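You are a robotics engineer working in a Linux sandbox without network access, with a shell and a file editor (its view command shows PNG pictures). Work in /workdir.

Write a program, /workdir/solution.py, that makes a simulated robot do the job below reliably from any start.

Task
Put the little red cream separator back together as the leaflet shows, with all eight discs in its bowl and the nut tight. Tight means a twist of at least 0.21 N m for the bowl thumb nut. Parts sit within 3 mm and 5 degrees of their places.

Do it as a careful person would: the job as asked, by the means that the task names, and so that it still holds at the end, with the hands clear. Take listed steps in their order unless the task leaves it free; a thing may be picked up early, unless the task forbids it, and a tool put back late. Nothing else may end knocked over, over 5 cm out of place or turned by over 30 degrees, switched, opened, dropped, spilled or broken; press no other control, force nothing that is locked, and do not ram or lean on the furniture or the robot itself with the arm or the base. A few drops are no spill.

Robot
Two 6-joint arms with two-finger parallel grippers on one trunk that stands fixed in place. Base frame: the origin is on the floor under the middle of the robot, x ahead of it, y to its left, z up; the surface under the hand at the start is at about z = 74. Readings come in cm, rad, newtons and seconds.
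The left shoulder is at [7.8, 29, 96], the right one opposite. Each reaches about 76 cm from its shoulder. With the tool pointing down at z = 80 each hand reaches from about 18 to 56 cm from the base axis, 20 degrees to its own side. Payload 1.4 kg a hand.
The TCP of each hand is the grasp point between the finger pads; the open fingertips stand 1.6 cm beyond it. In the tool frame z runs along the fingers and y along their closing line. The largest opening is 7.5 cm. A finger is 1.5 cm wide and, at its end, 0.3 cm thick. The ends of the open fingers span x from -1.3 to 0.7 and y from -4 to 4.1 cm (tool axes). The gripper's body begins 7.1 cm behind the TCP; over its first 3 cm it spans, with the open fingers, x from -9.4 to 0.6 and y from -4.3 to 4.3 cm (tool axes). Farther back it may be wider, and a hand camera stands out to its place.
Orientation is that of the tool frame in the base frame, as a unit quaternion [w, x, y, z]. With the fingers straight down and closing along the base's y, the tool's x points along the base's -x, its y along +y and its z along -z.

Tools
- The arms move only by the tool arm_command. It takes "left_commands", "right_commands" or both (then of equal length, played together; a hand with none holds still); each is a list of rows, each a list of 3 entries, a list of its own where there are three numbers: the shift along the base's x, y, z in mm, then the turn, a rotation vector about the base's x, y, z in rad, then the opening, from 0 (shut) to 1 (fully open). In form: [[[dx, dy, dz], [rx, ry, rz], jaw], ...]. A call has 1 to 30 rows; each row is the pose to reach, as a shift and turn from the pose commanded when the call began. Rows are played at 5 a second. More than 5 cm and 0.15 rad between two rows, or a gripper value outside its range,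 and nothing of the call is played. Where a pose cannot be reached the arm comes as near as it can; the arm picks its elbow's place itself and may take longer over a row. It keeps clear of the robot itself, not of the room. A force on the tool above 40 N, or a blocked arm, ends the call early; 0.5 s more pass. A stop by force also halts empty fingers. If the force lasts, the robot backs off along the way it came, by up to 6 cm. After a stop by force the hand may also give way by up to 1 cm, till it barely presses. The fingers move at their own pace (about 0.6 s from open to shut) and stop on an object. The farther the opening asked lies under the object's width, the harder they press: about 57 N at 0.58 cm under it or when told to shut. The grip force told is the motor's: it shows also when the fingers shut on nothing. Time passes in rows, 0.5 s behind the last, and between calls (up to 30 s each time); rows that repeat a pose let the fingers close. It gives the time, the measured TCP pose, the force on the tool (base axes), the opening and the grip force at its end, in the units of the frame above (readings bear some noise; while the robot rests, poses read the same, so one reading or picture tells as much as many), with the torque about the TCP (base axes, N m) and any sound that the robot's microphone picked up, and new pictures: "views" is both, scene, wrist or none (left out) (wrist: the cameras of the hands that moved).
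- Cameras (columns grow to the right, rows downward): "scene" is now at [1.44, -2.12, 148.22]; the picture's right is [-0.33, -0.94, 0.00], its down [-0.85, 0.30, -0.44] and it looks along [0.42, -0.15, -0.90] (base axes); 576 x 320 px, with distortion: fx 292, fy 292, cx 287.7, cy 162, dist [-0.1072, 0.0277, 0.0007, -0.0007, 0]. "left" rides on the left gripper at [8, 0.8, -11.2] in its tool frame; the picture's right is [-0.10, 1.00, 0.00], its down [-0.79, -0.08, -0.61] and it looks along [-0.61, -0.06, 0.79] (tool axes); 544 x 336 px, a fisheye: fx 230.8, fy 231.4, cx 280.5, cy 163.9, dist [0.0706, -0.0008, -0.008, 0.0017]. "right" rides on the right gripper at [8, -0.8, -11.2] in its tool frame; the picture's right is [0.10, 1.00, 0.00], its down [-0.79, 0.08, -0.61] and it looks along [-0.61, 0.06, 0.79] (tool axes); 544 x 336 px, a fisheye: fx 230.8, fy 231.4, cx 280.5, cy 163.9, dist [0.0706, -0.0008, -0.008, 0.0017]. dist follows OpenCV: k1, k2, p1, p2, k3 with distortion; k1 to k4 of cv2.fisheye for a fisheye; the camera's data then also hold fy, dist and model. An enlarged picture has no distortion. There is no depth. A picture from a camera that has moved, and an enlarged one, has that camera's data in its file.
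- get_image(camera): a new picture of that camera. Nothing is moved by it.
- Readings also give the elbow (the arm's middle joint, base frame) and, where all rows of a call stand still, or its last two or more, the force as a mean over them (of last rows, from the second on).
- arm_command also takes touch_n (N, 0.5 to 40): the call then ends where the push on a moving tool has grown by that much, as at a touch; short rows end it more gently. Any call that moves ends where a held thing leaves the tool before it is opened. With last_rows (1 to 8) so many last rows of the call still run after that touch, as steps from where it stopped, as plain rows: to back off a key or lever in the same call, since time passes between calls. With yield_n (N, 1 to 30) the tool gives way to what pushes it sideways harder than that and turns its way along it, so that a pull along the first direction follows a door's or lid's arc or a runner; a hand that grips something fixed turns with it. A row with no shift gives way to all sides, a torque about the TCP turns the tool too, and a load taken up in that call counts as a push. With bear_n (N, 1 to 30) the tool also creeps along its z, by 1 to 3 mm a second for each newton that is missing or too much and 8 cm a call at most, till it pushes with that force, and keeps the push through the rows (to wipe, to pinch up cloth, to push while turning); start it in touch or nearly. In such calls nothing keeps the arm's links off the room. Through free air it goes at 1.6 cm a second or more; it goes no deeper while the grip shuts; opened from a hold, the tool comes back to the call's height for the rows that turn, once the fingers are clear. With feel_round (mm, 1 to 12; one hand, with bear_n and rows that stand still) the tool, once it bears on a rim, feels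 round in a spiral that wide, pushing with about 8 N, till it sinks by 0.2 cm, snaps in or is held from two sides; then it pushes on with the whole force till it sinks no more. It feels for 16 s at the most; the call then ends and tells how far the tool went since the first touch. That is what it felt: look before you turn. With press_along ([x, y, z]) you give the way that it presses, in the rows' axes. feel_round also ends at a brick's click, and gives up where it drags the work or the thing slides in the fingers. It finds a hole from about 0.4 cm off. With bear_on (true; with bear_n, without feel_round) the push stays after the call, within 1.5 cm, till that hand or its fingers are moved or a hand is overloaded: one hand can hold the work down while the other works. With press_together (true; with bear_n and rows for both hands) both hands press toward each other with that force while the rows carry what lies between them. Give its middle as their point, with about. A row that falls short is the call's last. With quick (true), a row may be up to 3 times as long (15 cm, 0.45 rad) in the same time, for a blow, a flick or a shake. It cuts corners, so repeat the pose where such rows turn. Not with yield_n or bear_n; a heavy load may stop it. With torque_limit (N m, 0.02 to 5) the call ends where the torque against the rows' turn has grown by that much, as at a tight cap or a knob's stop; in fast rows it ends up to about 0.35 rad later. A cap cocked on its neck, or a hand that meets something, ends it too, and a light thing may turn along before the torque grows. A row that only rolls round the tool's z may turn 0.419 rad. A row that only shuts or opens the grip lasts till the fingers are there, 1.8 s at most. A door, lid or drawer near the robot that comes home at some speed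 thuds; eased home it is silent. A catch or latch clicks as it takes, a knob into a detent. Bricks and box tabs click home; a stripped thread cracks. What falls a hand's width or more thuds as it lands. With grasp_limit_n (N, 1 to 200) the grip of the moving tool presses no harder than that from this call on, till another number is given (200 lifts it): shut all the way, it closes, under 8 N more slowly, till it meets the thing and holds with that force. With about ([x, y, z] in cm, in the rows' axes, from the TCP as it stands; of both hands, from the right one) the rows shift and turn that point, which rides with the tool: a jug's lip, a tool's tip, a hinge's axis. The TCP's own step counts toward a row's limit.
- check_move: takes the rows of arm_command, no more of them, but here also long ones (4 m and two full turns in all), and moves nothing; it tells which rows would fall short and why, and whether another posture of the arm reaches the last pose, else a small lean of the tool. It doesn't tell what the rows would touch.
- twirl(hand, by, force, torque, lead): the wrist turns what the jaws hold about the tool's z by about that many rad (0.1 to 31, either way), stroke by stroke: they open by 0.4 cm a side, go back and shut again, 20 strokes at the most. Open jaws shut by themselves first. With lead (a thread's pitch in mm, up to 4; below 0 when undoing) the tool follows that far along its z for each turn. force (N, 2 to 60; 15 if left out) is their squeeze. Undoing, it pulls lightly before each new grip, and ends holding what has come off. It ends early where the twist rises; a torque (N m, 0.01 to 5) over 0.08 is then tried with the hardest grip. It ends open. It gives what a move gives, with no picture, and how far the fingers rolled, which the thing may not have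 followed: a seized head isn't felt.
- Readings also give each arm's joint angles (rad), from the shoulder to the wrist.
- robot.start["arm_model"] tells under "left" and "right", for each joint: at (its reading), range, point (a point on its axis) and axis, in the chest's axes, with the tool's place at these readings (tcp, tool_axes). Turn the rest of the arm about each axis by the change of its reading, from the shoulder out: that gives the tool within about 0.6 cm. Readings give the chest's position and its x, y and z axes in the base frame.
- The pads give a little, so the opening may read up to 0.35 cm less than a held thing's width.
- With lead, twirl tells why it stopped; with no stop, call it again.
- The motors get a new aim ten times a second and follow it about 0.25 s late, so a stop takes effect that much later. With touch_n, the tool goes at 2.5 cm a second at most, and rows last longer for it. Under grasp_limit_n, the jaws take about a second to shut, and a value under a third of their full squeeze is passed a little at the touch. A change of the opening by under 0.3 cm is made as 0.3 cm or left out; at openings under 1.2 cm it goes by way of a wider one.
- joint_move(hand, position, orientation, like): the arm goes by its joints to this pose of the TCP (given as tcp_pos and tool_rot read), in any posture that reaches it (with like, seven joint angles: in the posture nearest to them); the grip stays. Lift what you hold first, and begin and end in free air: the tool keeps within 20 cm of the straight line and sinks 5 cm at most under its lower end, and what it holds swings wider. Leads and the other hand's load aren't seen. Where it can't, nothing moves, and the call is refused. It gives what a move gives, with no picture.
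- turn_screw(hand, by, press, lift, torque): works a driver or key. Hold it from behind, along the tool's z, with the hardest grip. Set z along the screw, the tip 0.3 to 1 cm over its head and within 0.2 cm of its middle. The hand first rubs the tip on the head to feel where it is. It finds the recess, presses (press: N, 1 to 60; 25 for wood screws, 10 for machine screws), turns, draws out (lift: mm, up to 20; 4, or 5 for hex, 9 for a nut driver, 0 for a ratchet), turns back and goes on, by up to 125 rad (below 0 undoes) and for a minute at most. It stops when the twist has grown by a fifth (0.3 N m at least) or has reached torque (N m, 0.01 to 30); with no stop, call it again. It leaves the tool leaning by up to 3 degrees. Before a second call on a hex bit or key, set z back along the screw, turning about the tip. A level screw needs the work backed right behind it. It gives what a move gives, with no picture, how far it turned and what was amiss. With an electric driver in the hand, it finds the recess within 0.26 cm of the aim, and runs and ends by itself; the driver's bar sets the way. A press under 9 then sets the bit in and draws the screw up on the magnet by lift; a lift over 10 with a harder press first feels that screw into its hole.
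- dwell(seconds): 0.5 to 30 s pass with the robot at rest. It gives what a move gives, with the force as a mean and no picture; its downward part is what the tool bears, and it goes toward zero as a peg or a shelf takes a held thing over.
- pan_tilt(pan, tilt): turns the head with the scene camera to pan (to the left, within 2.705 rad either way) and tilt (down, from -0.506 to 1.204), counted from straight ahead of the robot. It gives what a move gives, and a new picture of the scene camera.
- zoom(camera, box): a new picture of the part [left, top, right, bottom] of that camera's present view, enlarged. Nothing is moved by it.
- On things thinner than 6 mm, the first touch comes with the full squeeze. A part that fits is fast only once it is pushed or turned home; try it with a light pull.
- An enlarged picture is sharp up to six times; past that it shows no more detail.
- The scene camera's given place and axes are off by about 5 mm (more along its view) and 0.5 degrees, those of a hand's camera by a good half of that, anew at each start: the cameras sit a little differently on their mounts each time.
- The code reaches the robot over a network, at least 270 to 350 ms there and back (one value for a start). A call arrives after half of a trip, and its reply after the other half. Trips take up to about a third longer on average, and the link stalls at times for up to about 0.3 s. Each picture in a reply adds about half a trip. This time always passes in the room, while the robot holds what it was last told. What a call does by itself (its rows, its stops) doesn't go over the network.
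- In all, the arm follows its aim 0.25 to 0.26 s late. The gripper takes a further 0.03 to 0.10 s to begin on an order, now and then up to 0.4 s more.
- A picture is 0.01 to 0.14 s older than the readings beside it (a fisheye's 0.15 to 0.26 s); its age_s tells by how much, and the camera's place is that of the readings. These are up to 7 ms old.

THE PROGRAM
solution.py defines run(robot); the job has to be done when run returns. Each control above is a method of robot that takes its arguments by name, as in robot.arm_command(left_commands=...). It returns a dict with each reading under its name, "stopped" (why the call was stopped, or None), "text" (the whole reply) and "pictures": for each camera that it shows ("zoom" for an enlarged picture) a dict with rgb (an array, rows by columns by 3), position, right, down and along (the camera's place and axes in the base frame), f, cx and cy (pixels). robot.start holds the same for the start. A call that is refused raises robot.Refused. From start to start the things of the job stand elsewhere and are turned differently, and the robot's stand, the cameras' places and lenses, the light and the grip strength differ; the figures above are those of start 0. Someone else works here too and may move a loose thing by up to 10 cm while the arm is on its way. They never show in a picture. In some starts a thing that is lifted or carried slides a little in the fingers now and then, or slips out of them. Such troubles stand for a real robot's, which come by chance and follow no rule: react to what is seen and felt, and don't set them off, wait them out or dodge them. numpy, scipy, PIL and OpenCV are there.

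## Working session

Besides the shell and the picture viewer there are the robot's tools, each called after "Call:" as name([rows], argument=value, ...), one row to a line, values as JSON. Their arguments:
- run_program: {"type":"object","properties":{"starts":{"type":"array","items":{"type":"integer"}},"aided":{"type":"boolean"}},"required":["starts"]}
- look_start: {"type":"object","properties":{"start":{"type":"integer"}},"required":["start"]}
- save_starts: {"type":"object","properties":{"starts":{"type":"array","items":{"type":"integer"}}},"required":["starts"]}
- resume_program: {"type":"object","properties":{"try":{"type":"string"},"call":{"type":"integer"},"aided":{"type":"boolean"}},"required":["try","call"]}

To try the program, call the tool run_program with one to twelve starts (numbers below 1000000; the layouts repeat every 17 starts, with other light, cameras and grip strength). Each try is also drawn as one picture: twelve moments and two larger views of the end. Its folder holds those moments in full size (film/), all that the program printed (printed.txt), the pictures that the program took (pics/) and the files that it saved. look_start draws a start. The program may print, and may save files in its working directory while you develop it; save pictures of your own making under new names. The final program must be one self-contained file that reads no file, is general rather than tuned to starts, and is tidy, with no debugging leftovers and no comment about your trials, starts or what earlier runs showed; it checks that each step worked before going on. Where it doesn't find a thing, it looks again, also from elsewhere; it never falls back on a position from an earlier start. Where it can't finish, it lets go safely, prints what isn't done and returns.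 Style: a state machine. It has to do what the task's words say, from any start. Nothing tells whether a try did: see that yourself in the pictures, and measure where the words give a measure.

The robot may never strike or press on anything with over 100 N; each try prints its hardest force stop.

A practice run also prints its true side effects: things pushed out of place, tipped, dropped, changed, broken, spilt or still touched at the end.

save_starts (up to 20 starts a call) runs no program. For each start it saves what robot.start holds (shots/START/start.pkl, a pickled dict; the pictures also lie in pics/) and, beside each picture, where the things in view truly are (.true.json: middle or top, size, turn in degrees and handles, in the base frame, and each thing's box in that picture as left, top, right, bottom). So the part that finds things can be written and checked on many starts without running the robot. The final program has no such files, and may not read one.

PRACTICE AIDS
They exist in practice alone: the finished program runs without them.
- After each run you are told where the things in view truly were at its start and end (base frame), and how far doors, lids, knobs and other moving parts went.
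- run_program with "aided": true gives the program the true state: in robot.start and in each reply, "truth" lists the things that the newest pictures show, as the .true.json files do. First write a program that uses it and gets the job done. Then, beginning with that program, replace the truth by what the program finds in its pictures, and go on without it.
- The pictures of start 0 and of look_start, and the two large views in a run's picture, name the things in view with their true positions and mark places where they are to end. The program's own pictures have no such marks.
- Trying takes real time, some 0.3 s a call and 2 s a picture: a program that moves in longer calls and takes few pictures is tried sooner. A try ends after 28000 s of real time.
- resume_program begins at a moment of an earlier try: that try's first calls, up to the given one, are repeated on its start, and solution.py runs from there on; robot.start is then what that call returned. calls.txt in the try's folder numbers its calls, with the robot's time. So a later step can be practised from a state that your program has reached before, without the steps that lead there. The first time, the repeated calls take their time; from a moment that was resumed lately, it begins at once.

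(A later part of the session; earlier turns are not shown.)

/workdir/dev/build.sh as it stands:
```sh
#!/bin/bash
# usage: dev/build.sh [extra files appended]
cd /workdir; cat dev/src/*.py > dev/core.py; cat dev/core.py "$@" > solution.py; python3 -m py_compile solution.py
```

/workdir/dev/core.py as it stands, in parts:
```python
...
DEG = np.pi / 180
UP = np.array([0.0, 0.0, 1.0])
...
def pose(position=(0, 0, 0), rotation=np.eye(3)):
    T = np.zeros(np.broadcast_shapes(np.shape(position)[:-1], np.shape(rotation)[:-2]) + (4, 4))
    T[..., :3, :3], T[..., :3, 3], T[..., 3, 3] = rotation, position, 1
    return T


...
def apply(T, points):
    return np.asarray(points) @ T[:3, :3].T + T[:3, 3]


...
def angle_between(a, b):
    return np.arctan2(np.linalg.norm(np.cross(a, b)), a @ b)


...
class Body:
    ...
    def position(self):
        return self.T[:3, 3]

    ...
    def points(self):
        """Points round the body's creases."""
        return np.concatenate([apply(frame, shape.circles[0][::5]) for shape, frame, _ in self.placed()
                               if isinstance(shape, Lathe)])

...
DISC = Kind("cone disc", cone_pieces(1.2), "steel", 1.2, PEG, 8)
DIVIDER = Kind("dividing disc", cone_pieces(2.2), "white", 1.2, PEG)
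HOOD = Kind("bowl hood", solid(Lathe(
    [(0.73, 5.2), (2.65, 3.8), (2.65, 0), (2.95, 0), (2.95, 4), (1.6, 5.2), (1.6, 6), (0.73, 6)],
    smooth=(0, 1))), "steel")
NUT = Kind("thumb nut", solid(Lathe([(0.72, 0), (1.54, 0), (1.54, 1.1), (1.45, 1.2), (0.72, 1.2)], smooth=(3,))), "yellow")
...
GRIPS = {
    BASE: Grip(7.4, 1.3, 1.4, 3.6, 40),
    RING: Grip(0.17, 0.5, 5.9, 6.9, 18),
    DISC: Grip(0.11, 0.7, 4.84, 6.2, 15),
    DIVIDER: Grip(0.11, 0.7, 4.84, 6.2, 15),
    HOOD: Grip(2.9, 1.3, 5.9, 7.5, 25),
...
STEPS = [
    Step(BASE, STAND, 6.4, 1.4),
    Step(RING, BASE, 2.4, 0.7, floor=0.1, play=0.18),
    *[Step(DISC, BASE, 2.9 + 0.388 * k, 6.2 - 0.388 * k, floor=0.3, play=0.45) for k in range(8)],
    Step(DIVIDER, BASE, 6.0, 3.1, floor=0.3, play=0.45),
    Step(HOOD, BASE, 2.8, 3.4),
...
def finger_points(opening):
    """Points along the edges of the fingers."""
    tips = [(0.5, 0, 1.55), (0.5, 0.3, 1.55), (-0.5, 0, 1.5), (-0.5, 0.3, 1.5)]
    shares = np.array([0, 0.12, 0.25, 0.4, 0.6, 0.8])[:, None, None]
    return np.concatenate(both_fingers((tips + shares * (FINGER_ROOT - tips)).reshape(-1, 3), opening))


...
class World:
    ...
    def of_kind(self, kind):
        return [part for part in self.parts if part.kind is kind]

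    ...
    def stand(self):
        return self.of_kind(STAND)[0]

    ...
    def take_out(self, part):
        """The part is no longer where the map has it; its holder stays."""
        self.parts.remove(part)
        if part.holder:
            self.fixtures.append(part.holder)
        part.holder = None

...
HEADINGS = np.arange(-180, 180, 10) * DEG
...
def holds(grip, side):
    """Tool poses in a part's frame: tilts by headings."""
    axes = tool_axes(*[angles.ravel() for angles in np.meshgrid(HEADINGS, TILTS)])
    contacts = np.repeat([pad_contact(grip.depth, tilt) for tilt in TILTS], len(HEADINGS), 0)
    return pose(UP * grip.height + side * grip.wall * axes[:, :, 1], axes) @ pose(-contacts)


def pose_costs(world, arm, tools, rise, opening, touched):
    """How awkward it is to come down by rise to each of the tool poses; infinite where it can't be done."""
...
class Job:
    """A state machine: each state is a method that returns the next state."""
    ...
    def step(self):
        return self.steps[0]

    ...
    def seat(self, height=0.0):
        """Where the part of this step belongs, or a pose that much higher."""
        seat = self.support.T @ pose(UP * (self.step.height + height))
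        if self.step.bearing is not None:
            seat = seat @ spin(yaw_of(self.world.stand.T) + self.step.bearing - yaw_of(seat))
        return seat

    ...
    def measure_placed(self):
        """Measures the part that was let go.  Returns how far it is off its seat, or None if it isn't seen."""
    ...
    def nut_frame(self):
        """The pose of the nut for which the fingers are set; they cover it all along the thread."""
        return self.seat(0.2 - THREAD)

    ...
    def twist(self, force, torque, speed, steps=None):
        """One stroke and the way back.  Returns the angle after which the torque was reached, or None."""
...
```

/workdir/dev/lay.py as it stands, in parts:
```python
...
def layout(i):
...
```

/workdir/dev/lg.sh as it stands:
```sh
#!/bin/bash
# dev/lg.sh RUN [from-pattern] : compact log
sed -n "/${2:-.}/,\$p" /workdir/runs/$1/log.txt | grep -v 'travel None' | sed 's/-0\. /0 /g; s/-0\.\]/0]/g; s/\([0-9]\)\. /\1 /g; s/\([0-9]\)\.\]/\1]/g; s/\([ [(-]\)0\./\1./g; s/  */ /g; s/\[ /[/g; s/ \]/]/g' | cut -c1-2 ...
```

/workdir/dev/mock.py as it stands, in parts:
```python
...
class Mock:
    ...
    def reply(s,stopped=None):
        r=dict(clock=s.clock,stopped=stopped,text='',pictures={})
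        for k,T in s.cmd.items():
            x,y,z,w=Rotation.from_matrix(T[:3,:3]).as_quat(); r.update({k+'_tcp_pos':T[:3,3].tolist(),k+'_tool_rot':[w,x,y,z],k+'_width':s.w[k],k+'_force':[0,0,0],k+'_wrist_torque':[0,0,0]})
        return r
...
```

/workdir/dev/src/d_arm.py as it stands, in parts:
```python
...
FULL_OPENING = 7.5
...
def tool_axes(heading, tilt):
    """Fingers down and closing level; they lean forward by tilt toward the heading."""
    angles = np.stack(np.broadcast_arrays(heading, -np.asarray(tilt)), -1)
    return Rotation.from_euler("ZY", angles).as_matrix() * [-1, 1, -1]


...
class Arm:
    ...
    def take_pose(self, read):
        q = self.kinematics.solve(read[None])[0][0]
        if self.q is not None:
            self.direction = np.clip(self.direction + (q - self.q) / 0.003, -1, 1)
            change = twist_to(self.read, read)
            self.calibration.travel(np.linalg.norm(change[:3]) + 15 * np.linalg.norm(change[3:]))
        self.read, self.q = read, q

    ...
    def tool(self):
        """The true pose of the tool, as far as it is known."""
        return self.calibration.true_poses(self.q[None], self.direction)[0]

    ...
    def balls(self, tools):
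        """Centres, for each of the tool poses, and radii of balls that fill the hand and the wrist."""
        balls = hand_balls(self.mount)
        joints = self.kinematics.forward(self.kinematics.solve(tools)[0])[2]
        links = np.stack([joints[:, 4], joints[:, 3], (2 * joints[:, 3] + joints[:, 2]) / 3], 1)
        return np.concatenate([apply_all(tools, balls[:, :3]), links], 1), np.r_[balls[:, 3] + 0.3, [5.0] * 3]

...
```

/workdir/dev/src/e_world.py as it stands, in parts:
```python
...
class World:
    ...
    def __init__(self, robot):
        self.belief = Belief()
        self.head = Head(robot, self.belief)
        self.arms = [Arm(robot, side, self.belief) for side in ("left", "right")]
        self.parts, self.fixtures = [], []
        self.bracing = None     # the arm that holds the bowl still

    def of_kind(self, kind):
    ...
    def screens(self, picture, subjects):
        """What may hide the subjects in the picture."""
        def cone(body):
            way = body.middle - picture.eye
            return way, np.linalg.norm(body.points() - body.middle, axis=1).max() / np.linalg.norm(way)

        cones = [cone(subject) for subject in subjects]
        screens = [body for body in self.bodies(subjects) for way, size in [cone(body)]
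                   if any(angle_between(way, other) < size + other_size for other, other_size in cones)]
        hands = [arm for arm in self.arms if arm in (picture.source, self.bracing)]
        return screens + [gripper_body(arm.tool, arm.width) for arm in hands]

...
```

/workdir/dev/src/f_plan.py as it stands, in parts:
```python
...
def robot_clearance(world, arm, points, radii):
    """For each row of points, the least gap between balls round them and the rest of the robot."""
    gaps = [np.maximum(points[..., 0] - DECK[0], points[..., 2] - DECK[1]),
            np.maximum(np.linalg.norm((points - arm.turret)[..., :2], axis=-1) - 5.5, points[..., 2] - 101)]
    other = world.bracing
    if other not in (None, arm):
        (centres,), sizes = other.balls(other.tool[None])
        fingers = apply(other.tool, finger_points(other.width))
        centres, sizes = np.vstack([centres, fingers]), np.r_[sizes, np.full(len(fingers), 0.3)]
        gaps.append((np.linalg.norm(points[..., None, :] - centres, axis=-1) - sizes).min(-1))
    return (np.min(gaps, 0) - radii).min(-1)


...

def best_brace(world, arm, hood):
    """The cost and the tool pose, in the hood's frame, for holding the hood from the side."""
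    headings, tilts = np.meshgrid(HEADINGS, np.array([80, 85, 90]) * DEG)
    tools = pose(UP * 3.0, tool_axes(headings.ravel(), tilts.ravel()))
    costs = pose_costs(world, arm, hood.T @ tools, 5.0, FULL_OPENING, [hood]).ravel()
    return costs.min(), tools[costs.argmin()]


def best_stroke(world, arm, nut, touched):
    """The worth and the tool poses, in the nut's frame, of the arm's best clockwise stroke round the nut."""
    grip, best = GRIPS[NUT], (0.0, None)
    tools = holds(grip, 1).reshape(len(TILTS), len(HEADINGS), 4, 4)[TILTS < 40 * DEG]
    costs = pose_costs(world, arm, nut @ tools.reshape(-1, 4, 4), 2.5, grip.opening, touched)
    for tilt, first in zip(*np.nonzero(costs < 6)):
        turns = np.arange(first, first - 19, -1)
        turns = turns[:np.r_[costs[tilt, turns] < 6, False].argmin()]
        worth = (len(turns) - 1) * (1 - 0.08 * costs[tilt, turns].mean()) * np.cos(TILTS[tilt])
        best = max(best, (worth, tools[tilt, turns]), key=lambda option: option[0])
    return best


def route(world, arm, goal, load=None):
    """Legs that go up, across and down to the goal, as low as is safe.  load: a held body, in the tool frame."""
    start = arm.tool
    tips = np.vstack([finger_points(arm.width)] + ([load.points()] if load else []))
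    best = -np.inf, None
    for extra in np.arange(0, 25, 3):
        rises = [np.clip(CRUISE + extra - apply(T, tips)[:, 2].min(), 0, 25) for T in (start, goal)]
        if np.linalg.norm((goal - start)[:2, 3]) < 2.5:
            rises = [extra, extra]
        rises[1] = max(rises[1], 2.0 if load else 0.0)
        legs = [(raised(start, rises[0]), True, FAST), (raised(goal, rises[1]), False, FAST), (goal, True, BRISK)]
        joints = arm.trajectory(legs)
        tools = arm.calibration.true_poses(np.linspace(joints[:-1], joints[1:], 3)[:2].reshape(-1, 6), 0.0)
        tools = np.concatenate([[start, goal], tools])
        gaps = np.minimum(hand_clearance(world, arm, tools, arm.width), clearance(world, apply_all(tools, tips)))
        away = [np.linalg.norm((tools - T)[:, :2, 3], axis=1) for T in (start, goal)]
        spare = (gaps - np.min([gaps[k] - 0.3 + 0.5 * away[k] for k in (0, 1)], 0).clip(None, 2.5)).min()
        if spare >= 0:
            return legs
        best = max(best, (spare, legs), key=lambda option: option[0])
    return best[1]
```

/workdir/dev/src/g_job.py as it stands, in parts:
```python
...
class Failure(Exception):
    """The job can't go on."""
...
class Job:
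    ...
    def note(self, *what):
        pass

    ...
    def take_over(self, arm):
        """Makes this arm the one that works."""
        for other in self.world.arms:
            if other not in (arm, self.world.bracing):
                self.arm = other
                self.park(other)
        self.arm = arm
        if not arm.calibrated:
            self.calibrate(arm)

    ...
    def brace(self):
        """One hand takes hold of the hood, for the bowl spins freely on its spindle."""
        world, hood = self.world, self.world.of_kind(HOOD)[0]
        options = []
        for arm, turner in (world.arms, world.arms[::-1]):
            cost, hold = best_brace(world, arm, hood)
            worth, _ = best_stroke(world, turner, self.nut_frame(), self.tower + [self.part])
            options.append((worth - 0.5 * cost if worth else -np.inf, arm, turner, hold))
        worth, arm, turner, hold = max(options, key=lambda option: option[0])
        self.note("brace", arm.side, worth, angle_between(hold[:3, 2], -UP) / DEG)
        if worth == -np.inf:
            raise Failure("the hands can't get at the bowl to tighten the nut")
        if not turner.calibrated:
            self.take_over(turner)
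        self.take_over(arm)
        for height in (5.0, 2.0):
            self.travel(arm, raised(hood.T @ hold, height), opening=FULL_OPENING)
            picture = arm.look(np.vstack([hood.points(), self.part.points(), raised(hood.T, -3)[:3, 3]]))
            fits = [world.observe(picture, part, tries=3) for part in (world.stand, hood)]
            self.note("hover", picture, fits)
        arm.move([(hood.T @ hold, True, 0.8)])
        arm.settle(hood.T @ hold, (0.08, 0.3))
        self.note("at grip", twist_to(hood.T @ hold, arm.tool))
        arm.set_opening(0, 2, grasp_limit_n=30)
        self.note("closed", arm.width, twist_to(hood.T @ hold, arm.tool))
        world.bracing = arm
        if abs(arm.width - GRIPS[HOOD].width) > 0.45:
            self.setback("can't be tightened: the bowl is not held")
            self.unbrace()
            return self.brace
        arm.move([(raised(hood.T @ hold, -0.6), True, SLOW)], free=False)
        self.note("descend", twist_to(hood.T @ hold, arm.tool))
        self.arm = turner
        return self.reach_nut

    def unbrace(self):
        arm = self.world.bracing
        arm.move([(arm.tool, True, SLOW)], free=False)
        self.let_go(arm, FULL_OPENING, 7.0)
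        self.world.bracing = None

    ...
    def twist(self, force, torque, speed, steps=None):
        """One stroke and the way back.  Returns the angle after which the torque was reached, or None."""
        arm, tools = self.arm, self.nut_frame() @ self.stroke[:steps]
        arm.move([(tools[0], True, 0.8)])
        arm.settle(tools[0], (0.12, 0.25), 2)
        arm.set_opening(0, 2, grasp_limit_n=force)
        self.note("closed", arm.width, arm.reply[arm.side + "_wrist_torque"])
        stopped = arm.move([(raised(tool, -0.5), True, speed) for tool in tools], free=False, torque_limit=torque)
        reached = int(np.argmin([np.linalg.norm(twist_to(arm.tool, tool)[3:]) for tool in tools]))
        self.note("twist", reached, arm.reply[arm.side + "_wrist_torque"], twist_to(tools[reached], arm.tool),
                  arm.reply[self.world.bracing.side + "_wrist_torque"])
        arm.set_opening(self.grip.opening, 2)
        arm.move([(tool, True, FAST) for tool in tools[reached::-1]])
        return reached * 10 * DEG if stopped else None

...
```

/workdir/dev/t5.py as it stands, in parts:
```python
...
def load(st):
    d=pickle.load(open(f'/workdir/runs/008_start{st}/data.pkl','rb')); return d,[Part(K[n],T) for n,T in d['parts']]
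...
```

```bash
cd /workdir/dev; cat > t17.py <<'E'
exec(open('/workdir/dev/lay.py').read())
def ready(i):
    job=layout(i); w=job.world
    while job.step.kind is not NUT:
        p=[p for p in w.of_kind(job.step.kind) if not p.seated][0]; T=job.seat(); w.take_out(p); p.T=T; w.parts.append(p); p.seated=True; job.steps.pop(0)
    p=job.part=w.of_kind(NUT)[0]; p.T=job.seat(); return job
def grid(c): return '\n'.join('%2d '%(5*k)+''.join('.' if x==np.inf else str(min(9,int(x))) for x in r) for k,r in enumerate(c))
if __name__=='__main__':
  for i in map(int,sys.argv[1:]):
    job=ready(i); w=job.world; L,R=w.arms; hood=w.of_kind(HOOD)[0]; print(i,w.stand.position)
    nut=pose(job.nut_frame()[:3,3]); tools=holds(GRIPS[NUT],1)[:36*9]
    a=grid(pose_costs(w,R,nut@tools,2.5,5,job.tower+[job.part]))
    h,t=np.meshgrid(HEADINGS,np.array([80,85,90])*DEG); B=pose(hood.position+UP*3,tool_axes(h.ravel(),t.ravel())); c=pose_costs(w,L,B,5,7.5,[hood]); print(grid(c))
    cols=[a]
    for k in (c.argmin(),c.argmin()-3,c.argmin()+72):
        L.take_pose(B[k]); L.width=5.7; w.bracing=L
        cols.append(grid(pose_costs(w,R,nut@tools,2.5,5,job.tower+[job.part])))
    for r in zip(*[c.split('\n') for c in cols]): print(' '.join(x[:3]+x[9:-3] for x in r))
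E
python3 t17.py 1 13 0
```

```text
1 [49.7 -0.8 74.9]
 0 ........53213000001235..............
 5 ........6322.100001236..............
10 ........7433.322222347..............
 0 ...........................  0 ...........................  0 ...........................  0 ...........................
 5 ...........................  5 ...........................  5 ...........................  5 ...........................
10 ........................... 10 ........................... 10 ........................... 10 ...........................
15 ........................... 15 ........................... 15 ........................... 15 ...........................
20 ........................... 20 ........................... 20 ........................... 20 ...........................
25 ...........310000001....... 25 .................426....... 25 ..............323315....... 25 ...........621000001.......
30 ..........200000000004..... 30 ..................3.35..... 30 ...............34313.7..... 30 ...........31100000016.....
35 ..........100000000001..... 35 ..................3.33..... 35 ...............34313.5..... 35 ...........33221000013.....
40 .........21000000000114.... 40 ..................3.338.... 40 ...............3.313.67.... 40 ...............31011138....
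13 [45.4 -5.1 74.9]
 0 .......632112000012347..............
 5 .......74312.000012359..............
10 ........4323.32222235...............
 0 ....44....................4  0 ....9......................  0 .....8.....................  0 ....87....................4
 5 ...........................  5 ...........................  5 ...........................  5 ...........................
10 .........32211101111233.... 10 ..........765255224........ 10 ..........466324.....78.... 10 .........45432111111467....
15 ........3110000000000124... 15 ...........44..43223....... 15 ..........5..3223..5.566... 15 ........5332110000002466...
20 ........2100000000000013... 20 .................31343..... 20 ..............312434.455... 20 ..........32110000001455...
25 .......52100000000000013... 25 .................42432..... 25 ..............323314.455... 25 ..........33110000001355...
30 .......52100000000000113... 30 ..................3.326.... 30 ...............33313.445... 30 ...........3110000001355...
35 .......52110000000000113... 35 ..................3.425.... 35 ...............34313.545... 35 ...........3322100011356...
40 ........2110000000001123... 40 ..................3.435.... 40 ...............3.313.645... 40 ...............320111356...
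0 [ 41.  -10.   74.9]
 0 ......643210200011246...............
 5 ......953211.10012348...............
10 .......53223.3226...................
 0 ...421111111111111111111112  0 .......5.5.423444..........  0 ....6.6.623444.............  0 ...846423434311111245453222
 5 ....22111000000000000011122  5 .........4.4113213......657  5 .........233214.......46...  5 ....56312322100000024443223
10 ....32110000000000000001123 10 .........554144213......647 10 .........244213.....542.... 10 ....66312322100000024433224
15 ....43211000000000000011234 15 ..........445.43222.....658 15 .........5..3223..4.4426... 15 ....86542322100000014433335
20 .....421100000000000001124. 20 ................31343..676. 20 .............312434.44367.. 20 .........33110000001343334.
25 .....531110000000000011135. 25 ................42432..677. 25 .............323314.34357.. 25 .........33110000001343335.
30 ......3211000000000001123.. 30 .................3.32..57.. 30 ..............33313.44357.. 30 ..........311000000135434..
35 ......4211100000000011124.. 35 .................3.325.68.. 35 ..............34313.54359.. 35 ..........332210000135435..
40 ......5221100000000011225.. 40 .................3.335..8.. 40 ..............3.313.5435... 40 ..............31011135536..
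```

```bash
cd /workdir/dev; python3 - <<'E'
s=open('src/e_world.py').read()
s=s.replace('''        self.bracing = None     # the arm that holds the bowl still
''','''        self.bracing = {}       # the arm that holds the bowl still, with its tool pose
''')
s=s.replace("if arm in (picture.source, self.bracing)]","if arm is picture.source or arm in self.bracing]")
open('src/e_world.py','w').write(s)
s=open('src/f_plan.py').read()
a=s.index('    other = world.bracing'); b=s.index('    return (np.min(gaps, 0) - radii)')
s=s[:a]+'''    for other, tool in world.bracing.items():
        if other is not arm:
            (centres,), sizes = other.balls(tool[None])
            fingers = apply(tool, finger_points(GRIPS[HOOD].width))
            centres, sizes = np.vstack([centres, fingers]), np.r_[sizes, np.full(len(fingers), 0.3)]
            gaps.append((np.linalg.norm(points[..., None, :] - centres, axis=-1) - sizes).min(-1))
'''+s[b:]
a=s.index('def best_brace'); b=s.index('def best_stroke')
s=s[:a]+s[b:]
s=s.replace('def route(','''def best_brace(world, hood, nut, touched):
    """The arm that holds the hood from the side, its tool pose in the hood's frame, and the arm that turns the nut."""
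    best = 0.0, None
    for (arm, turner), tilt in itertools.product((world.arms, world.arms[::-1]), (80, 85, 90)):
        tools = pose(UP * 3.3, tool_axes(HEADINGS, tilt * DEG))
        costs, = pose_costs(world, arm, hood.T @ tools, 5.0, FULL_OPENING, [hood])
        if costs.min() < np.inf:
            world.bracing = {arm: hood.T @ tools[costs.argmin()]}
            worth = best_stroke(world, turner, nut, touched)[0] / (1 + 0.06 * costs.min())
            best = max(best, (worth, (arm, tools[costs.argmin()], turner)), key=lambda option: option[0])
            world.bracing = {}
    return best[1]


def route(''')
open('src/f_plan.py','w').write(s)
s=open('src/g_job.py').read()
a=s.index('        options = []\n        for arm, turner'); b=s.index('        if not turner.calibrated')
s=s[:a]+'''        best = best_brace(world, hood, self.nut_frame(), self.tower + [self.part])
        if not best:
            raise Failure("the hands can't get at the bowl to tighten the nut")
        arm, hold, turner = best
        self.note("brace", arm.side, angle_between(hold[:3, 2], -UP) / DEG)
'''+s[b:]
s=s.replace("            if other not in (arm, self.world.bracing):","            if other is not arm:")
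s=s.replace("        world.bracing = arm\n","        world.bracing = {arm: arm.tool}\n")
s=s.replace("        arm = self.world.bracing\n","        arm, = self.world.bracing\n").replace("self.world.bracing = None","self.world.bracing = {}")
s=s.replace('arm.reply[self.world.bracing.side + "_wrist_torque"]','arm.reply[next(iter(self.world.bracing)).side + "_wrist_torque"]')
open('src/g_job.py','w').write(s)
E
./build.sh; cat > t18.py <<'E'
exec(open('/workdir/dev/t17.py').read().split("if __name__")[0])
for i in range(17):
    job=ready(i); w=job.world; hood=w.of_kind(HOOD)[0]; t=time.time(); T=job.tower+[job.part]
    a,h,b=best_brace(w,hood,job.nut_frame(),T); t=time.time()-t; w.bracing={a:hood.T@h}; worth,S=best_stroke(w,b,job.nut_frame(),T)
    print(i,w.stand.position[:2],a.side,round(angle_between(h[:3,2],-UP)/DEG),'stroke',len(S),round(angle_between(S[0][:3,2],-UP)/DEG),'%.1f %.1fs'%(worth,t))
E
OMP_NUM_THREADS=1 python3 t18.py
```

```text
0 [ 41. -10.] left 90 stroke 19 10 14.6 1.6s
1 [49.7 -0.8] left 90 stroke 8 25 5.5 1.2s
2 [ 44.9 -10.5] left 90 stroke 17 10 12.9 1.1s
3 [ 40.  -17.5] left 90 stroke 19 5 14.8 1.3s
4 [ 46. -10.] left 90 stroke 17 10 12.4 1.0s
5 [ 44.8 -10.3] left 90 stroke 19 10 14.0 1.1s
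6 [ 46. -20.] left 90 stroke 19 10 14.4 0.9s
7 [ 46. -20.] left 90 stroke 19 10 14.4 1.0s
8 [ 40.3 -14.7] left 90 stroke 19 5 14.8 1.3s
9 [ 41. -20.] left 90 stroke 19 5 14.7 0.9s
10 [ 41. -15.] left 90 stroke 19 5 14.8 1.0s
11 [50.1 -0.6] left 90 stroke 8 30 5.4 1.2s
12 [ 41. -10.] left 90 stroke 19 10 14.6 1.5s
13 [45.4 -5.1] left 90 stroke 14 15 10.4 1.3s
14 [ 51. -15.] left 90 stroke 12 15 9.2 1.1s
15 [ 45.9 -21.4] left 90 stroke 19 10 14.4 1.0s
16 [51. -5.] left 90 stroke 11 25 7.8 0.9s
```

```bash
cd /workdir/dev; cat > t19.py <<'E'
exec(open('/workdir/dev/lay.py').read())
for i in (0,11,9,16,3):
    job=layout(i); w=job.world; job.steps=[s for s in job.steps if s.kind not in(DISC,DIVIDER)]
    while job.step.kind is not NUT:
        p=[p for p in w.of_kind(job.step.kind) if not p.seated][0]; T=job.seat(); w.take_out(p); p.T=T; w.parts.append(p); p.seated=True; job.steps.pop(0)
    p=job.part=w.of_kind(NUT)[0]; p.T=job.seat(); hood=w.of_kind(HOOD)[0]; T=job.tower+[job.part]
    a,h,b=best_brace(w,hood,job.nut_frame(),T); w.bracing={a:hood.T@h}; worth,S=best_stroke(w,b,job.nut_frame(),T)
    print(i,w.stand.position[:2],a.side,round(angle_between(h[:3,2],-UP)/DEG),'stroke',len(S),round(angle_between(S[0][:3,2],-UP)/DEG),'%.1f'%(worth))
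E
OMP_NUM_THREADS=1 python3 t19.py
cat > x5.py <<'E'
def where(job):
    t=job.robot.start['truth']
    if isinstance(t,dict): t=sum([v if isinstance(v,list) else [v] for v in t.values()],[])
    return tuple(round(x) for x in [x for x in t if 'stand' in x['name']][0]['centre'][:2])
def HOOK(job,state):
    at=where(job)
    if at in((46,-10),(51,-15)): job.steps=STEPS[13:]
    else: job.steps=[s for s in STEPS[:13] if s.kind not in(DISC,DIVIDER)]
    if at==(41,-10):
        def tighten(self):
            for force,torque in ((35,.3),(35,.3),(60,.5),(60,.75),(60,1.1)):
                self.note('try',torque); self.twist(force,torque,1.0,8)
            self.measure_placed()
            return None
        Job.tighten=tighten
    return state
E
./build.sh dev/dbg.py dev/x5.py
```

```text
0 [ 41. -10.] left 90 stroke 19 10 14.6
11 [50.1 -0.6] left 90 stroke 8 30 5.4
9 [ 41. -20.] left 90 stroke 19 5 14.7
16 [51. -5.] left 90 stroke 11 25 7.8
3 [ 40.  -17.5] left 90 stroke 19 5 14.8
```

Call:
run_program(starts=[0,11,3,4,14], aided=true)

```text
start 0: the program ran to its end; ended at 336 s after 144 calls; force stops 0; side effects: skimmer hood is still touched; picture: runs/022_start0/film.png
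truly, at the start (base frame, cm): separator stand middle [41.0, -10.0, 79.4], turned -90.0 degrees; bowl base middle [49.5, 3.0, 80.0], turned -90.0 degrees; bowl ring middle [50.0, 11.5, 76.1], turned -90.0 degrees; cone disc middle [27.0, 3.5, 76.7], turned -90.0 degrees; cone disc middle [27.0, 11.5, 76.7], turned -90.0 degrees; cone disc middle [27.0, 19.5, 76.7], turned -90.0 degrees; cone disc middle [27.0, 27.5, 76.7], turned -90.0 degrees; cone disc middle [34.5, 3.5, 76.7], turned -90.0 degrees; cone disc middle [34.5, 11.5, 76.7], turned -90.0 degrees; cone disc middle [34.5, 19.5, 76.7], turned -90.0 degrees; cone disc middle [34.5, 27.5, 76.7], turned -90.0 degrees; dividing disc middle [42.2, 11.5, 77.2], turned -90.0 degrees; bowl hood middle [48.5, 29.8, 77.9], turned -52.0 degrees; skim milk spout middle [28.5, -28.0, 77.5], turned -90.0 degrees; cream spout middle [40.5, -28.0, 77.0], turned -90.0 degrees; float chamber middle [25.1, -46.7, 77.0], turned -132.0 degrees
truly, at the end (base frame, cm): separator stand middle [41.0, -10.0, 79.4], turned -90.0 degrees; bowl base middle [41.2, -10.3, 86.2], turned -108.0 degrees; bowl ring middle [41.0, -10.2, 84.0], turned -42.0 degrees; cone disc middle [27.0, 3.5, 76.7], turned -90.0 degrees; cone disc middle [27.0, 11.5, 76.7], turned -90.0 degrees; cone disc middle [27.0, 19.5, 76.7], turned -90.0 degrees; cone disc middle [27.0, 27.5, 76.7], turned -90.0 degrees; cone disc middle [34.5, 3.5, 76.7], turned -90.0 degrees; cone disc middle [34.5, 11.5, 76.7], turned -90.0 degrees; cone disc middle [34.5, 19.5, 76.7], turned -90.0 degrees; cone disc middle [34.5, 27.5, 76.7], turned -90.0 degrees; dividing disc middle [42.2, 11.5, 77.2], turned -90.0 degrees; bowl hood middle [41.2, -10.4, 87.2], turned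 -93.0 degrees; skim milk spout middle [28.5, -28.0, 77.5], turned -90.0 degrees; cream spout middle [40.5, -28.0, 77.0], turned -90.0 degrees; float chamber middle [25.1, -46.7, 77.0], turned -132.0 degrees
CRASH  3]) @ poses), opening, **options)
  File "solution.py", line 1034, in play
    self.take_readings(self.robot.arm_command(**{self.side + "_commands": rows}, **options))
                       ~~~~~~~~~~~~~~~~~~~~~~^^^^^^^^^^^^^^^^^^^^^^^^^^^^^^^^^^^^^^^^^^^^^^
  File "solution.py", line 1949, in g
    r=f(**k); REC.append((s.n+1,name,k,{a:b for a,b in r.items() if a!='pictures'})); s.n+=1; s.clock=r.get('clock',s.clock); s.truth=r.get('truth')
           ~~~~~~~~~~~~^^
Refused: row 1 steps farther than a row can; nothing moved
 | step 18 real 1586 s

start 11: the program ran to its end; ended at 213 s after 117 calls; force stops 0; side effects: skimmer bowl is still touched; picture: runs/022_start11/film.png
truly, at the start (base frame, cm): separator stand middle [50.1, -0.6, 79.4], turned -90.0 degrees; bowl base middle [58.5, 12.4, 80.0], turned -90.0 degrees; bowl ring middle [59.0, 20.9, 76.1], turned -90.0 degrees; cone disc middle [36.0, 12.8, 76.7], turned -90.0 degrees; cone disc middle [36.0, 20.8, 76.7], turned -90.0 degrees; cone disc middle [35.9, 28.8, 76.7], turned -90.0 degrees; cone disc middle [35.9, 36.8, 76.7], turned -90.0 degrees; cone disc middle [43.5, 12.9, 76.7], turned -90.0 degrees; cone disc middle [43.5, 20.9, 76.7], turned -90.0 degrees; cone disc middle [43.4, 28.9, 76.7], turned -90.0 degrees; cone disc middle [43.4, 36.9, 76.7], turned -90.0 degrees; dividing disc middle [51.2, 20.9, 77.2], turned -90.0 degrees; bowl hood middle [63.1, 34.1, 77.9], turned 81.0 degrees; skim milk spout middle [37.7, -18.7, 77.5], turned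 -90.0 degrees; cream spout middle [49.7, -18.7, 77.0], turned -90.0 degrees; float chamber middle [34.2, -41.1, 77.0], turned 168.0 degrees
truly, at the end (base frame, cm): separator stand middle [50.1, -0.6, 79.4], turned -90.0 degrees; bowl base middle [49.4, 0.0, 87.5], turned -104.0 degrees; bowl ring middle [49.8, -0.3, 85.5], turned -47.0 degrees; cone disc middle [36.0, 12.8, 76.7], turned -90.0 degrees; cone disc middle [36.0, 20.8, 76.7], turned -90.0 degrees; cone disc middle [35.9, 28.8, 76.7], turned -90.0 degrees; cone disc middle [35.9, 36.8, 76.7], turned -90.0 degrees; cone disc middle [43.5, 12.9, 76.7], turned -90.0 degrees; cone disc middle [43.5, 20.9, 76.7], turned -90.0 degrees; cone disc middle [43.4, 28.9, 76.7], turned -90.0 degrees; cone disc middle [43.4, 36.9, 76.7], turned -90.0 degrees; dividing disc middle [51.2, 20.9, 77.2], turned -90.0 degrees; bowl hood middle [63.1, 34.1, 77.9], turned 81.0 degrees; skim milk spout middle [37.7, -18.7, 77.5], turned -90.0 degrees; cream spout middle [49.7, -18.7, 77.0], turned -90.0 degrees; float chamber middle [34.2, -41.1, 77.0], turned 168.0 degrees
FAILURE the bowl ring does not go onto its seat | step 16 real 868 s

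start 3: the program ran to its end; ended at 486 s after 220 calls; force stops 0; side effects: none; picture: runs/022_start3/film.png
truly, at the start (base frame, cm): separator stand middle [40.0, -17.5, 79.4], turned -89.0 degrees; bowl base middle [48.3, -4.4, 80.0], turned -89.0 degrees; bowl ring middle [48.7, 4.1, 76.1], turned -89.0 degrees; cone disc middle [25.8, -4.2, 76.7], turned -89.0 degrees; cone disc middle [25.7, 3.8, 76.7], turned -89.0 degrees; cone disc middle [25.6, 11.8, 76.7], turned -89.0 degrees; cone disc middle [25.5, 19.8, 76.7], turned -89.0 degrees; cone disc middle [33.3, -4.1, 76.7], turned -89.0 degrees; cone disc middle [33.2, 3.9, 76.7], turned -89.0 degrees; cone disc middle [33.1, 11.9, 76.7], turned -89.0 degrees; cone disc middle [33.0, 19.9, 76.7], turned -89.0 degrees; dividing disc middle [40.9, 4.0, 77.2], turned -89.0 degrees; bowl hood middle [54.4, 20.7, 77.8], turned -180.0 degrees; skim milk spout middle [27.7, -35.7, 77.5], turned -89.0 degrees; cream spout middle [39.7, -35.5, 77.0], turned -89.0 degrees; float chamber middle [27.5, -56.8, 77.0], turned -104.0 degrees
truly, at the end (base frame, cm): separator stand middle [40.0, -17.5, 79.4], turned -89.0 degrees; bowl base middle [40.0, -17.5, 86.2], turned -119.0 degrees; bowl ring middle [39.9, -17.5, 83.9], turned 180.0 degrees; cone disc middle [25.8, -4.2, 76.7], turned -89.0 degrees; cone disc middle [25.7, 3.8, 76.7], turned -89.0 degrees; cone disc middle [25.6, 11.8, 76.7], turned -89.0 degrees; cone disc middle [25.5, 19.8, 76.7], turned -89.0 degrees; cone disc middle [33.3, -4.1, 76.7], turned -89.0 degrees; cone disc middle [33.2, 3.9, 76.7], turned -89.0 degrees; cone disc middle [33.1, 11.9, 76.7], turned -89.0 degrees; cone disc middle [33.0,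 19.9, 76.7], turned -89.0 degrees; dividing disc middle [40.9, 4.0, 77.2], turned -89.0 degrees; bowl hood middle [40.0, -17.4, 87.1], turned 128.0 degrees; skim milk spout middle [27.7, -35.7, 77.5], turned -89.0 degrees; cream spout middle [39.7, -35.5, 77.0], turned -89.0 degrees; float chamber middle [27.5, -56.8, 77.0], turned -104.0 degrees
done | step 19 real 2179 s

start 4: the program ran to its end; ended at 326 s after 166 calls; force stops 0; side effects: skimmer float is still touched; picture: runs/022_start4/film.png
truly, at the start (base frame, cm): separator stand middle [46.0, -10.0, 79.4], turned -90.0 degrees; bowl base middle [54.5, 3.0, 80.0], turned -90.0 degrees; bowl ring middle [55.0, 11.5, 76.1], turned -90.0 degrees; cone disc middle [32.0, 3.5, 76.7], turned -90.0 degrees; cone disc middle [32.0, 11.5, 76.7], turned -90.0 degrees; cone disc middle [32.0, 19.5, 76.7], turned -90.0 degrees; cone disc middle [32.0, 27.5, 76.7], turned -90.0 degrees; cone disc middle [39.5, 3.5, 76.7], turned -90.0 degrees; cone disc middle [39.5, 11.5, 76.7], turned -90.0 degrees; cone disc middle [39.5, 19.5, 76.7], turned -90.0 degrees; cone disc middle [39.5, 27.5, 76.7], turned -90.0 degrees; dividing disc middle [47.2, 11.5, 77.2], turned -90.0 degrees; bowl hood middle [50.8, 30.3, 77.9], turned -15.0 degrees; skim milk spout middle [33.5, -28.1, 77.5], turned -90.0 degrees; cream spout middle [45.5, -28.1, 77.0], turned -90.0 degrees; float chamber middle [31.8, -47.6, 77.0], turned -5.0 degrees
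truly, at the end (base frame, cm): separator stand middle [46.0, -10.0, 79.4], turned -90.0 degrees; bowl base middle [54.5, 3.0, 80.0], turned -90.0 degrees; bowl ring middle [55.0, 11.5, 76.1], turned -90.0 degrees; cone disc middle [32.0, 3.5, 76.7], turned -90.0 degrees; cone disc middle [32.0, 11.5, 76.7], turned -90.0 degrees; cone disc middle [32.0, 19.5, 76.7], turned -90.0 degrees; cone disc middle [32.0, 27.5, 76.7], turned -90.0 degrees; cone disc middle [39.5, 3.5, 76.7], turned -90.0 degrees; cone disc middle [39.5, 11.5, 76.7], turned -90.0 degrees; cone disc middle [39.5, 19.5, 76.7], turned -90.0 degrees; cone disc middle [39.5, 27.5, 76.7], turned -90.0 degrees; dividing disc middle [47.2, 11.5, 77.2], turned -90.0 degrees; bowl hood middle [50.8, 30.3, 77.9], turned -15.0 degrees; skim milk spout middle [46.6, -6.4, 88.5], turned 123.0 degrees; cream spout middle [49.5, -10.0, 93.1], turned -112.0 degrees; float chamber middle [52.4, -6.4, 94.2], turned 50.0 degrees
CRASH  3]) @ poses), opening, **options)
  File "solution.py", line 1034, in play
    self.take_readings(self.robot.arm_command(**{self.side + "_commands": rows}, **options))
                       ~~~~~~~~~~~~~~~~~~~~~~^^^^^^^^^^^^^^^^^^^^^^^^^^^^^^^^^^^^^^^^^^^^^^
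  File "solution.py", line 1949, in g
    r=f(**k); REC.append((s.n+1,name,k,{a:b for a,b in r.items() if a!='pictures'})); s.n+=1; s.clock=r.get('clock',s.clock); s.truth=r.get('truth')
           ~~~~~~~~~~~~^^
Refused: row 1 steps farther than a row can; nothing moved
 | step 16 real 1556 s

start 14: the program ran to its end; ended at 541 s after 263 calls; force stops 0; side effects: none; picture: runs/022_start14/film.png
truly, at the start (base frame, cm): separator stand middle [51.0, -15.0, 79.4], turned -90.0 degrees; bowl base middle [52.7, -1.4, 79.8], turned 90.0 degrees; bowl ring middle [60.0, 6.5, 76.1], turned -90.0 degrees; cone disc middle [37.0, -1.5, 76.7], turned -90.0 degrees; cone disc middle [37.0, 6.5, 76.7], turned -90.0 degrees; cone disc middle [37.0, 14.5, 76.7], turned -90.0 degrees; cone disc middle [37.0, 22.5, 76.7], turned -90.0 degrees; cone disc middle [44.5, -1.5, 76.7], turned -90.0 degrees; cone disc middle [44.5, 6.5, 76.7], turned -90.0 degrees; cone disc middle [44.5, 14.5, 76.7], turned -90.0 degrees; cone disc middle [44.5, 22.5, 76.7], turned -90.0 degrees; dividing disc middle [52.2, 6.5, 77.2], turned -90.0 degrees; bowl hood middle [56.2, 14.6, 77.9], turned 85.0 degrees; skim milk spout middle [38.5, -33.1, 77.5], turned -90.0 degrees; cream spout middle [50.5, -33.1, 77.0], turned -90.0 degrees; float chamber middle [38.4, -57.7, 77.0], turned 91.0 degrees
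truly, at the end (base frame, cm): separator stand middle [51.0, -15.0, 79.4], turned -90.0 degrees; bowl base middle [52.7, -1.4, 79.8], turned 90.0 degrees; bowl ring middle [60.0, 6.5, 76.1], turned -90.0 degrees; cone disc middle [37.0, -1.5, 76.7], turned -90.0 degrees; cone disc middle [37.0, 6.5, 76.7], turned -90.0 degrees; cone disc middle [37.0, 14.5, 76.7], turned -90.0 degrees; cone disc middle [37.0, 22.5, 76.7], turned -90.0 degrees; cone disc middle [44.5, -1.5, 76.7], turned -90.0 degrees; cone disc middle [44.5, 6.5, 76.7], turned -90.0 degrees; cone disc middle [44.5, 14.5, 76.7], turned -90.0 degrees; cone disc middle [44.5, 22.5, 76.7], turned -90.0 degrees; dividing disc middle [52.2, 6.5, 77.2], turned -90.0 degrees; bowl hood middle [56.2, 14.6, 77.9], turned 85.0 degrees; skim milk spout middle [49.6, -12.3, 85.8], turned 120.0 degrees; cream spout middle [49.6, -17.5, 89.8], turned -120.0 degrees; float chamber middle [51.3, -14.8, 93.3], turned 151.0 degrees
FAILURE the float does not sit right | step 16 real 2413 s
```

```bash
cd /workdir; dev/lg.sh 022_start3 'thumb nut' | cut -c1-190
```

```text
== step 18 thumb nut right cost 2.1 tilt 20 at [39.89 14.23 74.9]
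 [130 312s] approach fit(.62/90 [.07 -.17 .03] [0 0 -.1])
 [133 318s] descend [-.07 -.12 0] [-.2 .1 .1] F[-6 -7 0] g0
 [135 320s] at grip [.09 .09 -.21] [.3 -.3 -.3]
 [136 323s] closed 2.82 F[0 1 1] g25
 [137 325s] lifted 2.82 F[-2 -1 -4] g24
 [139 330s] measure fit(.66/244 [.03 -.01 -.02] [0 0 -.1]) fit(.67/117 [-.01 -.01 .01] [0 .1 0]) fit(.78/191 [-.01 0 0] [-.1 .2 0]) fit(.55/51 [.12 .05 -.02] [-1.4 3.6 .1])
 [141 334s] measure fit(.70/242 [0 0 0] [-.1 0 0]) fit(.69/104 [-.02 0 .02] [0 0 0]) fit(.77/187 [-.01 0 0] [-.1 .1 0]) fit(.57/53 [-.05 -.02 -.01] [1.5 -4 0])
 [143 338s] aim [.13 -.07 -.06] [-1.8 3.7 0] [-.03 .05 -.04] [.1 .4 0]
 [144 338s] measure fit(.69/259 [-.01 .01 -.11] [-.1 .1 0]) fit(.72/96 [-.02 0 -.01] [.1 0 0]) fit(.79/177 [.01 .01 -.04] [-.1 .1 0]) fit(.55/53 [.01 0 0] [.1 -.4 0])
 [144 338s] aim [-.01 .04 .02] [-.1 .6 0] [-.01 .04 .02] [-.1 .6 0]
 [145 341s] descend -.50 [.1 -.04 .05] [-.2 -.1 0] F[1 0 4] g24
 [148 345s] verify fit(.63/93 [-.01 -.03 -.01] [.2 -.7 0]) [.01 -.02 -.01] [.2 -.7 0]
-> brace
 [148 345s] brace left 90.00
 [160 370s] hover fit(.00/0 [0 0 0] [0 0 0]) fit(.75/133 [-.21 -.02 -.29] [.1 .4 -.1])
 [171 382s] hover fit(.81/50 [.04 .02 .05] [.2 .2 0]) fit(.69/98 [.02 0 -.04] [-.2 0 0])
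 [173 386s] at grip [-.01 .02 -.05] [0 0 0]
 [174 387s] closed 5.77 [.05 -.12 .05] [-.2 -.1 -.2] F[0 1 0] g29
 [175 389s] descend [.06 -.14 -.01] [-.5 -.3 -.1] F[-2 2 2] g29
-> reach_nut
 [175 389s] stroke right 19 5.00
 [181 400s] verify fit(.63/96 [0 -.03 .02] [.9 1 0]) [.01 -.04 -.01] [1.1 .4 0]
-> screw
 [185 409s] closed 2.83 .18 .21 .09 F[-1 -2 9] g13
 [186] STOP stopped in row 7 (right hand): the torque grew by the amount asked; the commanded pose is now the measured one
 [186 412s] twist 2 -.03 .00 -.02 [-.04 -.13 -.38] [-.9 -.1 1.6] .00 .03 -.02 F[0 -1 0] g13
 [189 416s] verify fit(.48/83 [-.46 -.13 .13] [-.2 -3.1 0]) [-.41 -.18 .12] [.9 -2.7 0]
-> tighten
 [193 427s] closed 2.98 -.06 1.33 -1.12 F[7 4 4] g34
 [194] STOP stopped in row 15 (right hand): the torque grew by the amount asked; the commanded pose is now the measured one
 [194 432s] twist 1 .01 -.04 .06 [-.28 -.18 -.47] [.1 0 -4.8] .06 .00 -.05 F[0 1 0] g32
 [200 443s] closed 3.02 -.30 .51 -.80 F[4 2 0] g32
 [201] STOP stopped in row 14 (right hand): the torque grew by the amount asked; the commanded pose is now the measured one
 [201 448s] twist 2 -.04 -.01 .01 [-.29 -.15 -.16] [-.5 .6 4.3] -.01 -.04 .01 F[1 1 0] g32
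 [213 462s] verify fit(.55/96 [.1 -.73 -.04] [5.1 .9 0]) [-.32 -.85 .08] [6 -1.8 0]
-> finish
done
```

```bash
cd /workdir; dev/lg.sh 022_start0 'brace' | cut -c1-190 | head -40
```

```text
-> brace
 [91 220s] brace left 85.00
 [109 264s] hover fit(.00/0 [0 0 0] [0 0 0]) fit(.79/128 [.01 .13 .03] [.3 -.4 0])
 [115 270s] hover fit(.75/53 [-.04 -.04 -.05] [-.1 .4 0]) fit(.73/117 [.07 .04 -.02] [.1 -.2 0])
 [120 277s] at grip [-.11 -.19 .06] [-.4 0 -.5]
 [121 279s] closed 5.74 [-.08 -.16 .07] [-.5 .1 -.5] F[0 -1 0] g28
 [122 281s] descend [-.06 -.14 .03] [-.7 -.2 -.5] F[0 0 3] g28
-> reach_nut
 [122 281s] stroke right 14 10.00
 [125 289s] verify fit(.53/95 [.07 .02 0] [1.3 1.7 0]) [0 .03 0] [.8 1.3 0]
-> screw
 [129 299s] closed 2.83 .14 .38 .11 F[3 -2 9] g16
 [130] STOP stopped in row 6 (right hand): the torque grew by the amount asked; the commanded pose is now the measured one
 [130 301s] twist 1 -.03 .03 -.03 [.21 -.32 .52] [-.8 -1.4 -3.5] .01 .00 -.02 F[0 0 1] g16
 [135 307s] verify fit(.48/80 [.03 .01 -.09] [.3 -.1 0]) [.04 .02 -.07] [1.3 1.3 0]
-> tighten
 [135 307s] try .30
 [139 316s] closed 2.83 .36 .58 -.60 F[3 0 12] g33
 [141 330s] twist 7 .08 .17 .06 [.03 -.23 -.05] [.3 -2.4 4] -.12 -.04 -.08 F[-1 0 15] g32
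 [143 335s] try .30
CRASH 3]) @ poses), opening, **options)
 File "solution.py", line 1034, in play
 self.take_readings(self.robot.arm_command(**{self.side + "_commands": rows}, **options))
 ~~~~~~~~~~~~~~~~~~~~~~^^^^^^^^^^^^^^^^^^^^^^^^^^^^^^^^^^^^^^^^^^^^^^
 File "solution.py", line 1949, in g
 r=f(**k); REC.append((s.n+1,name,k,{a:b for a,b in r.items() if a!='pictures'})); s.n+=1; s.clock=r.get('clock',s.clock); s.truth=r.get('truth')
 ~~~~~~~~~~~~^^
Refused: row 1 steps farther than a row can; nothing moved
```

```bash
cd /workdir; cat > dev/rec.py <<'E'
import pickle,sys,numpy as np
run,side,a,b=sys.argv[1],sys.argv[2],int(sys.argv[3]),int(sys.argv[4])
s,rec=pickle.load(open(f'/workdir/runs/{run}/rec.pkl','rb'))
f=lambda x,n=2:' '.join('%g'%round(v,n) for v in x) if x is not None else '-'
for n,name,k,r in rec:
    if a<=n<=b:
        rows=k.get(side+'_commands')
        if name=='arm_command' and not rows: print(n,'other'); continue
        if name!='arm_command': print(n,name); continue
        print(n,'%.0fs'%r['clock'],len(rows),'d[%s|%s] j%.2f'%(f(rows[-1][0],0),f(np.degrees(rows[-1][1]),0),rows[-1][2]),'p[%s]'%f(r[side+'_tcp_pos']),'F[%s]'%f(r[side+'_force'],0),'M[%s]'%f(r[side+'_wrist_torque']),'w%.2f'%r[side+'_width'],'q[%s]'%f(np.array(r[side+'_joint angles'])[[0,1,3,4,5,6]]),(r['stopped'] or '')[:50],'REACH' if 'out of reach' in r['text'] else '')
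E
python3 dev/rec.py 022_start3 right 176 212; ls runs/022_start3/film runs/022_start0/film | tr '\n' ' '
```

```text
176 396s 30 d[277 371 -89|7 -21 -170] j0.67 p[40.07 -18.13 95.54] F[-2 -2 -0] M[-0.02 -0.03 -0.03] w5.02 q[0.4 0.35 1.49 1.3 1.45 -1.52]  
177 zoom
178 dwell
179 zoom
180 dwell
181 zoom
182 403s 7 d[-1 4 -36|0 0 1] j0.67 p[40.15 -17.72 92.81] F[2 -1 5] M[0.21 0.35 0.07] w5.01 q[0.41 0.36 1.58 1.2 1.45 -1.53]  
183 405s 3 d[-2 -0 -9|-0 0 -0] j0.67 p[40.27 -17.73 92.81] F[5 -2 10] M[0.3 0.62 0.07] w5.01 q[0.41 0.35 1.6 1.17 1.45 -1.53]  
184 406s 2 d[-3 -0 -9|-1 1 -0] j0.67 p[40.24 -17.72 92.76] F[2 -1 13] M[0.43 0.83 0.13] w5.01 q[0.41 0.35 1.6 1.17 1.44 -1.53]  
185 409s 2 d[0 0 0|-0 -0 0] j0.00 p[39.95 -17.88 92.22] F[-1 -2 9] M[0.18 0.21 0.09] w2.83 q[0.41 0.36 1.62 1.17 1.44 -1.53]  
186 412s 29 d[-3 5 -11|13 -3 179] j0.00 p[39.91 -17.97 91.59] F[-0 -1 -0] M[-0.03 0 -0.02] w2.83 q[0.41 0.4 1.59 1.14 1.47 -1.21] stopped in row 7 (right hand): the torque grew by  
187 413s 2 d[-0 0 0|-0 -0 0] j0.67 p[40.4 -17.96 91.69] F[1 -0 1] M[0 0.07 -0.02] w5.03 q[0.4 0.39 1.59 1.12 1.47 -1.2]  
188 416s 8 d[-6 2 -23|1 3 18] j0.67 p[40.26 -17.26 91.22] F[8 2 11] M[0.3 1.72 -1.07] w4.98 q[0.39 0.39 1.6 1.13 1.4 -1.4]  
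189 zoom
190 420s 7 d[-3 -5 7|-2 -1 4] j0.67 p[40.01 -17.32 91.3] F[9 1 10] M[0.52 2.15 -1.34] w4.97 q[0.4 0.38 1.62 1.13 1.4 -1.43]  
191 422s 8 d[-0 -5 7|-0 -1 0] j0.67 p[39.92 -17.44 91.4] F[7 2 6] M[0.28 1.87 -1.43] w4.97 q[0.4 0.37 1.63 1.12 1.4 -1.43]  
192 425s 8 d[1 -3 6|0 -0 0] j0.67 p[39.93 -17.55 91.47] F[3 4 2] M[-0.03 1.51 -1.5] w4.97 q[0.4 0.36 1.64 1.12 1.41 -1.44]  
193 427s 2 d[-0 0 0|0 -0 0] j0.00 p[39.25 -17.71 91.47] F[7 4 4] M[-0.06 1.33 -1.12] w2.98 q[0.4 0.36 1.64 1.15 1.42 -1.47]  
194 432s 30 d[-1 -3 0|-2 -2 -52] j0.00 p[39.68 -17.97 91.47] F[0 1 -0] M[0.01 -0.04 0.06] w3.00 q[0.4 0.38 1.62 1.13 1.45 -1.27] stopped in row 15 (right hand): the torque grew by 
195 434s 2 d[-0 0 0|0 0 0] j0.67 p[40.25 -17.94 91.7] F[2 -0 2] M[0.06 0.07 0.03] w4.99 q[0.4 0.38 1.61 1.12 1.46 -1.27]  
196 436s 7 d[-6 -13 3|-3 1 18] j0.67 p[40.2 -18.13 91.8] F[4 5 0] M[-0.4 0.89 -1.33] w4.94 q[0.4 0.36 1.63 1.13 1.46 -1.45]  
197 438s 5 d[-2 4 1|0 2 -0] j0.67 p[40.14 -18.04 91.77] F[2 4 -2] M[-0.41 0.72 -1.27] w4.94 q[0.41 0.37 1.62 1.15 1.46 -1.46]  
198 440s 4 d[-2 3 2|1 1 -0] j0.67 p[40.11 -17.98 91.78] F[4 4 -1] M[-0.47 0.71 -1.13] w4.94 q[0.41 0.38 1.6 1.16 1.46 -1.47]  
199 441s 4 d[-1 2 2|1 -0 -0] j0.67 p[40.11 -17.95 91.79] F[7 6 -1] M[-0.57 0.64 -1.2] w4.94 q[0.41 0.38 1.6 1.16 1.45 -1.48]  
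200 443s 2 d[-0 0 0|-0 -0 0] j0.00 p[39.45 -18.04 91.79] F[4 2 -0] M[-0.3 0.51 -0.8] w3.02 q[0.41 0.38 1.61 1.19 1.45 -1.51]  
201 448s 30 d[-2 1 -3|-4 0 -53] j0.00 p[39.68 -18.07 91.8] F[1 1 0] M[-0.04 -0.01 0.01] w3.02 q[0.4 0.39 1.58 1.16 1.46 -1.25] stopped in row 14 (right hand): the torque grew by 
202 449s 2 d[0 0 0|-0 -0 0] j0.67 p[39.87 -17.96 91.79] F[0 0 -1] M[-0.02 -0.05 -0.01] w5.01 q[0.4 0.39 1.58 1.15 1.46 -1.25]  
203 452s 9 d[-11 -3 7|0 2 19] j0.67 p[39.35 -18.1 92.64] F[4 -0 3] M[0.12 0.09 -0.07] w5.01 q[0.41 0.36 1.6 1.22 1.44 -1.57]  
204 zoom
205 dwell
206 zoom
207 dwell
208 zoom
209 dwell
210 zoom
211 dwell
212 zoom
runs/022_start0/film: 00_0s.png 01_42s.png 02_59s.png 03_80s.png 04_98s.png 05_121s.png 06_142s.png 07_173s.png 08_207s.png 09_247s.png 10_289s.png 11_336s.png  runs/022_start3/film: 00_0s.png 01_43s.png 02_69s.png 03_90s.png 04_120s.png 05_146s.png 06_193s.png 07_229s.png 08_286s.png 09_337s.png 10_425s.png 11_486s.png 
```

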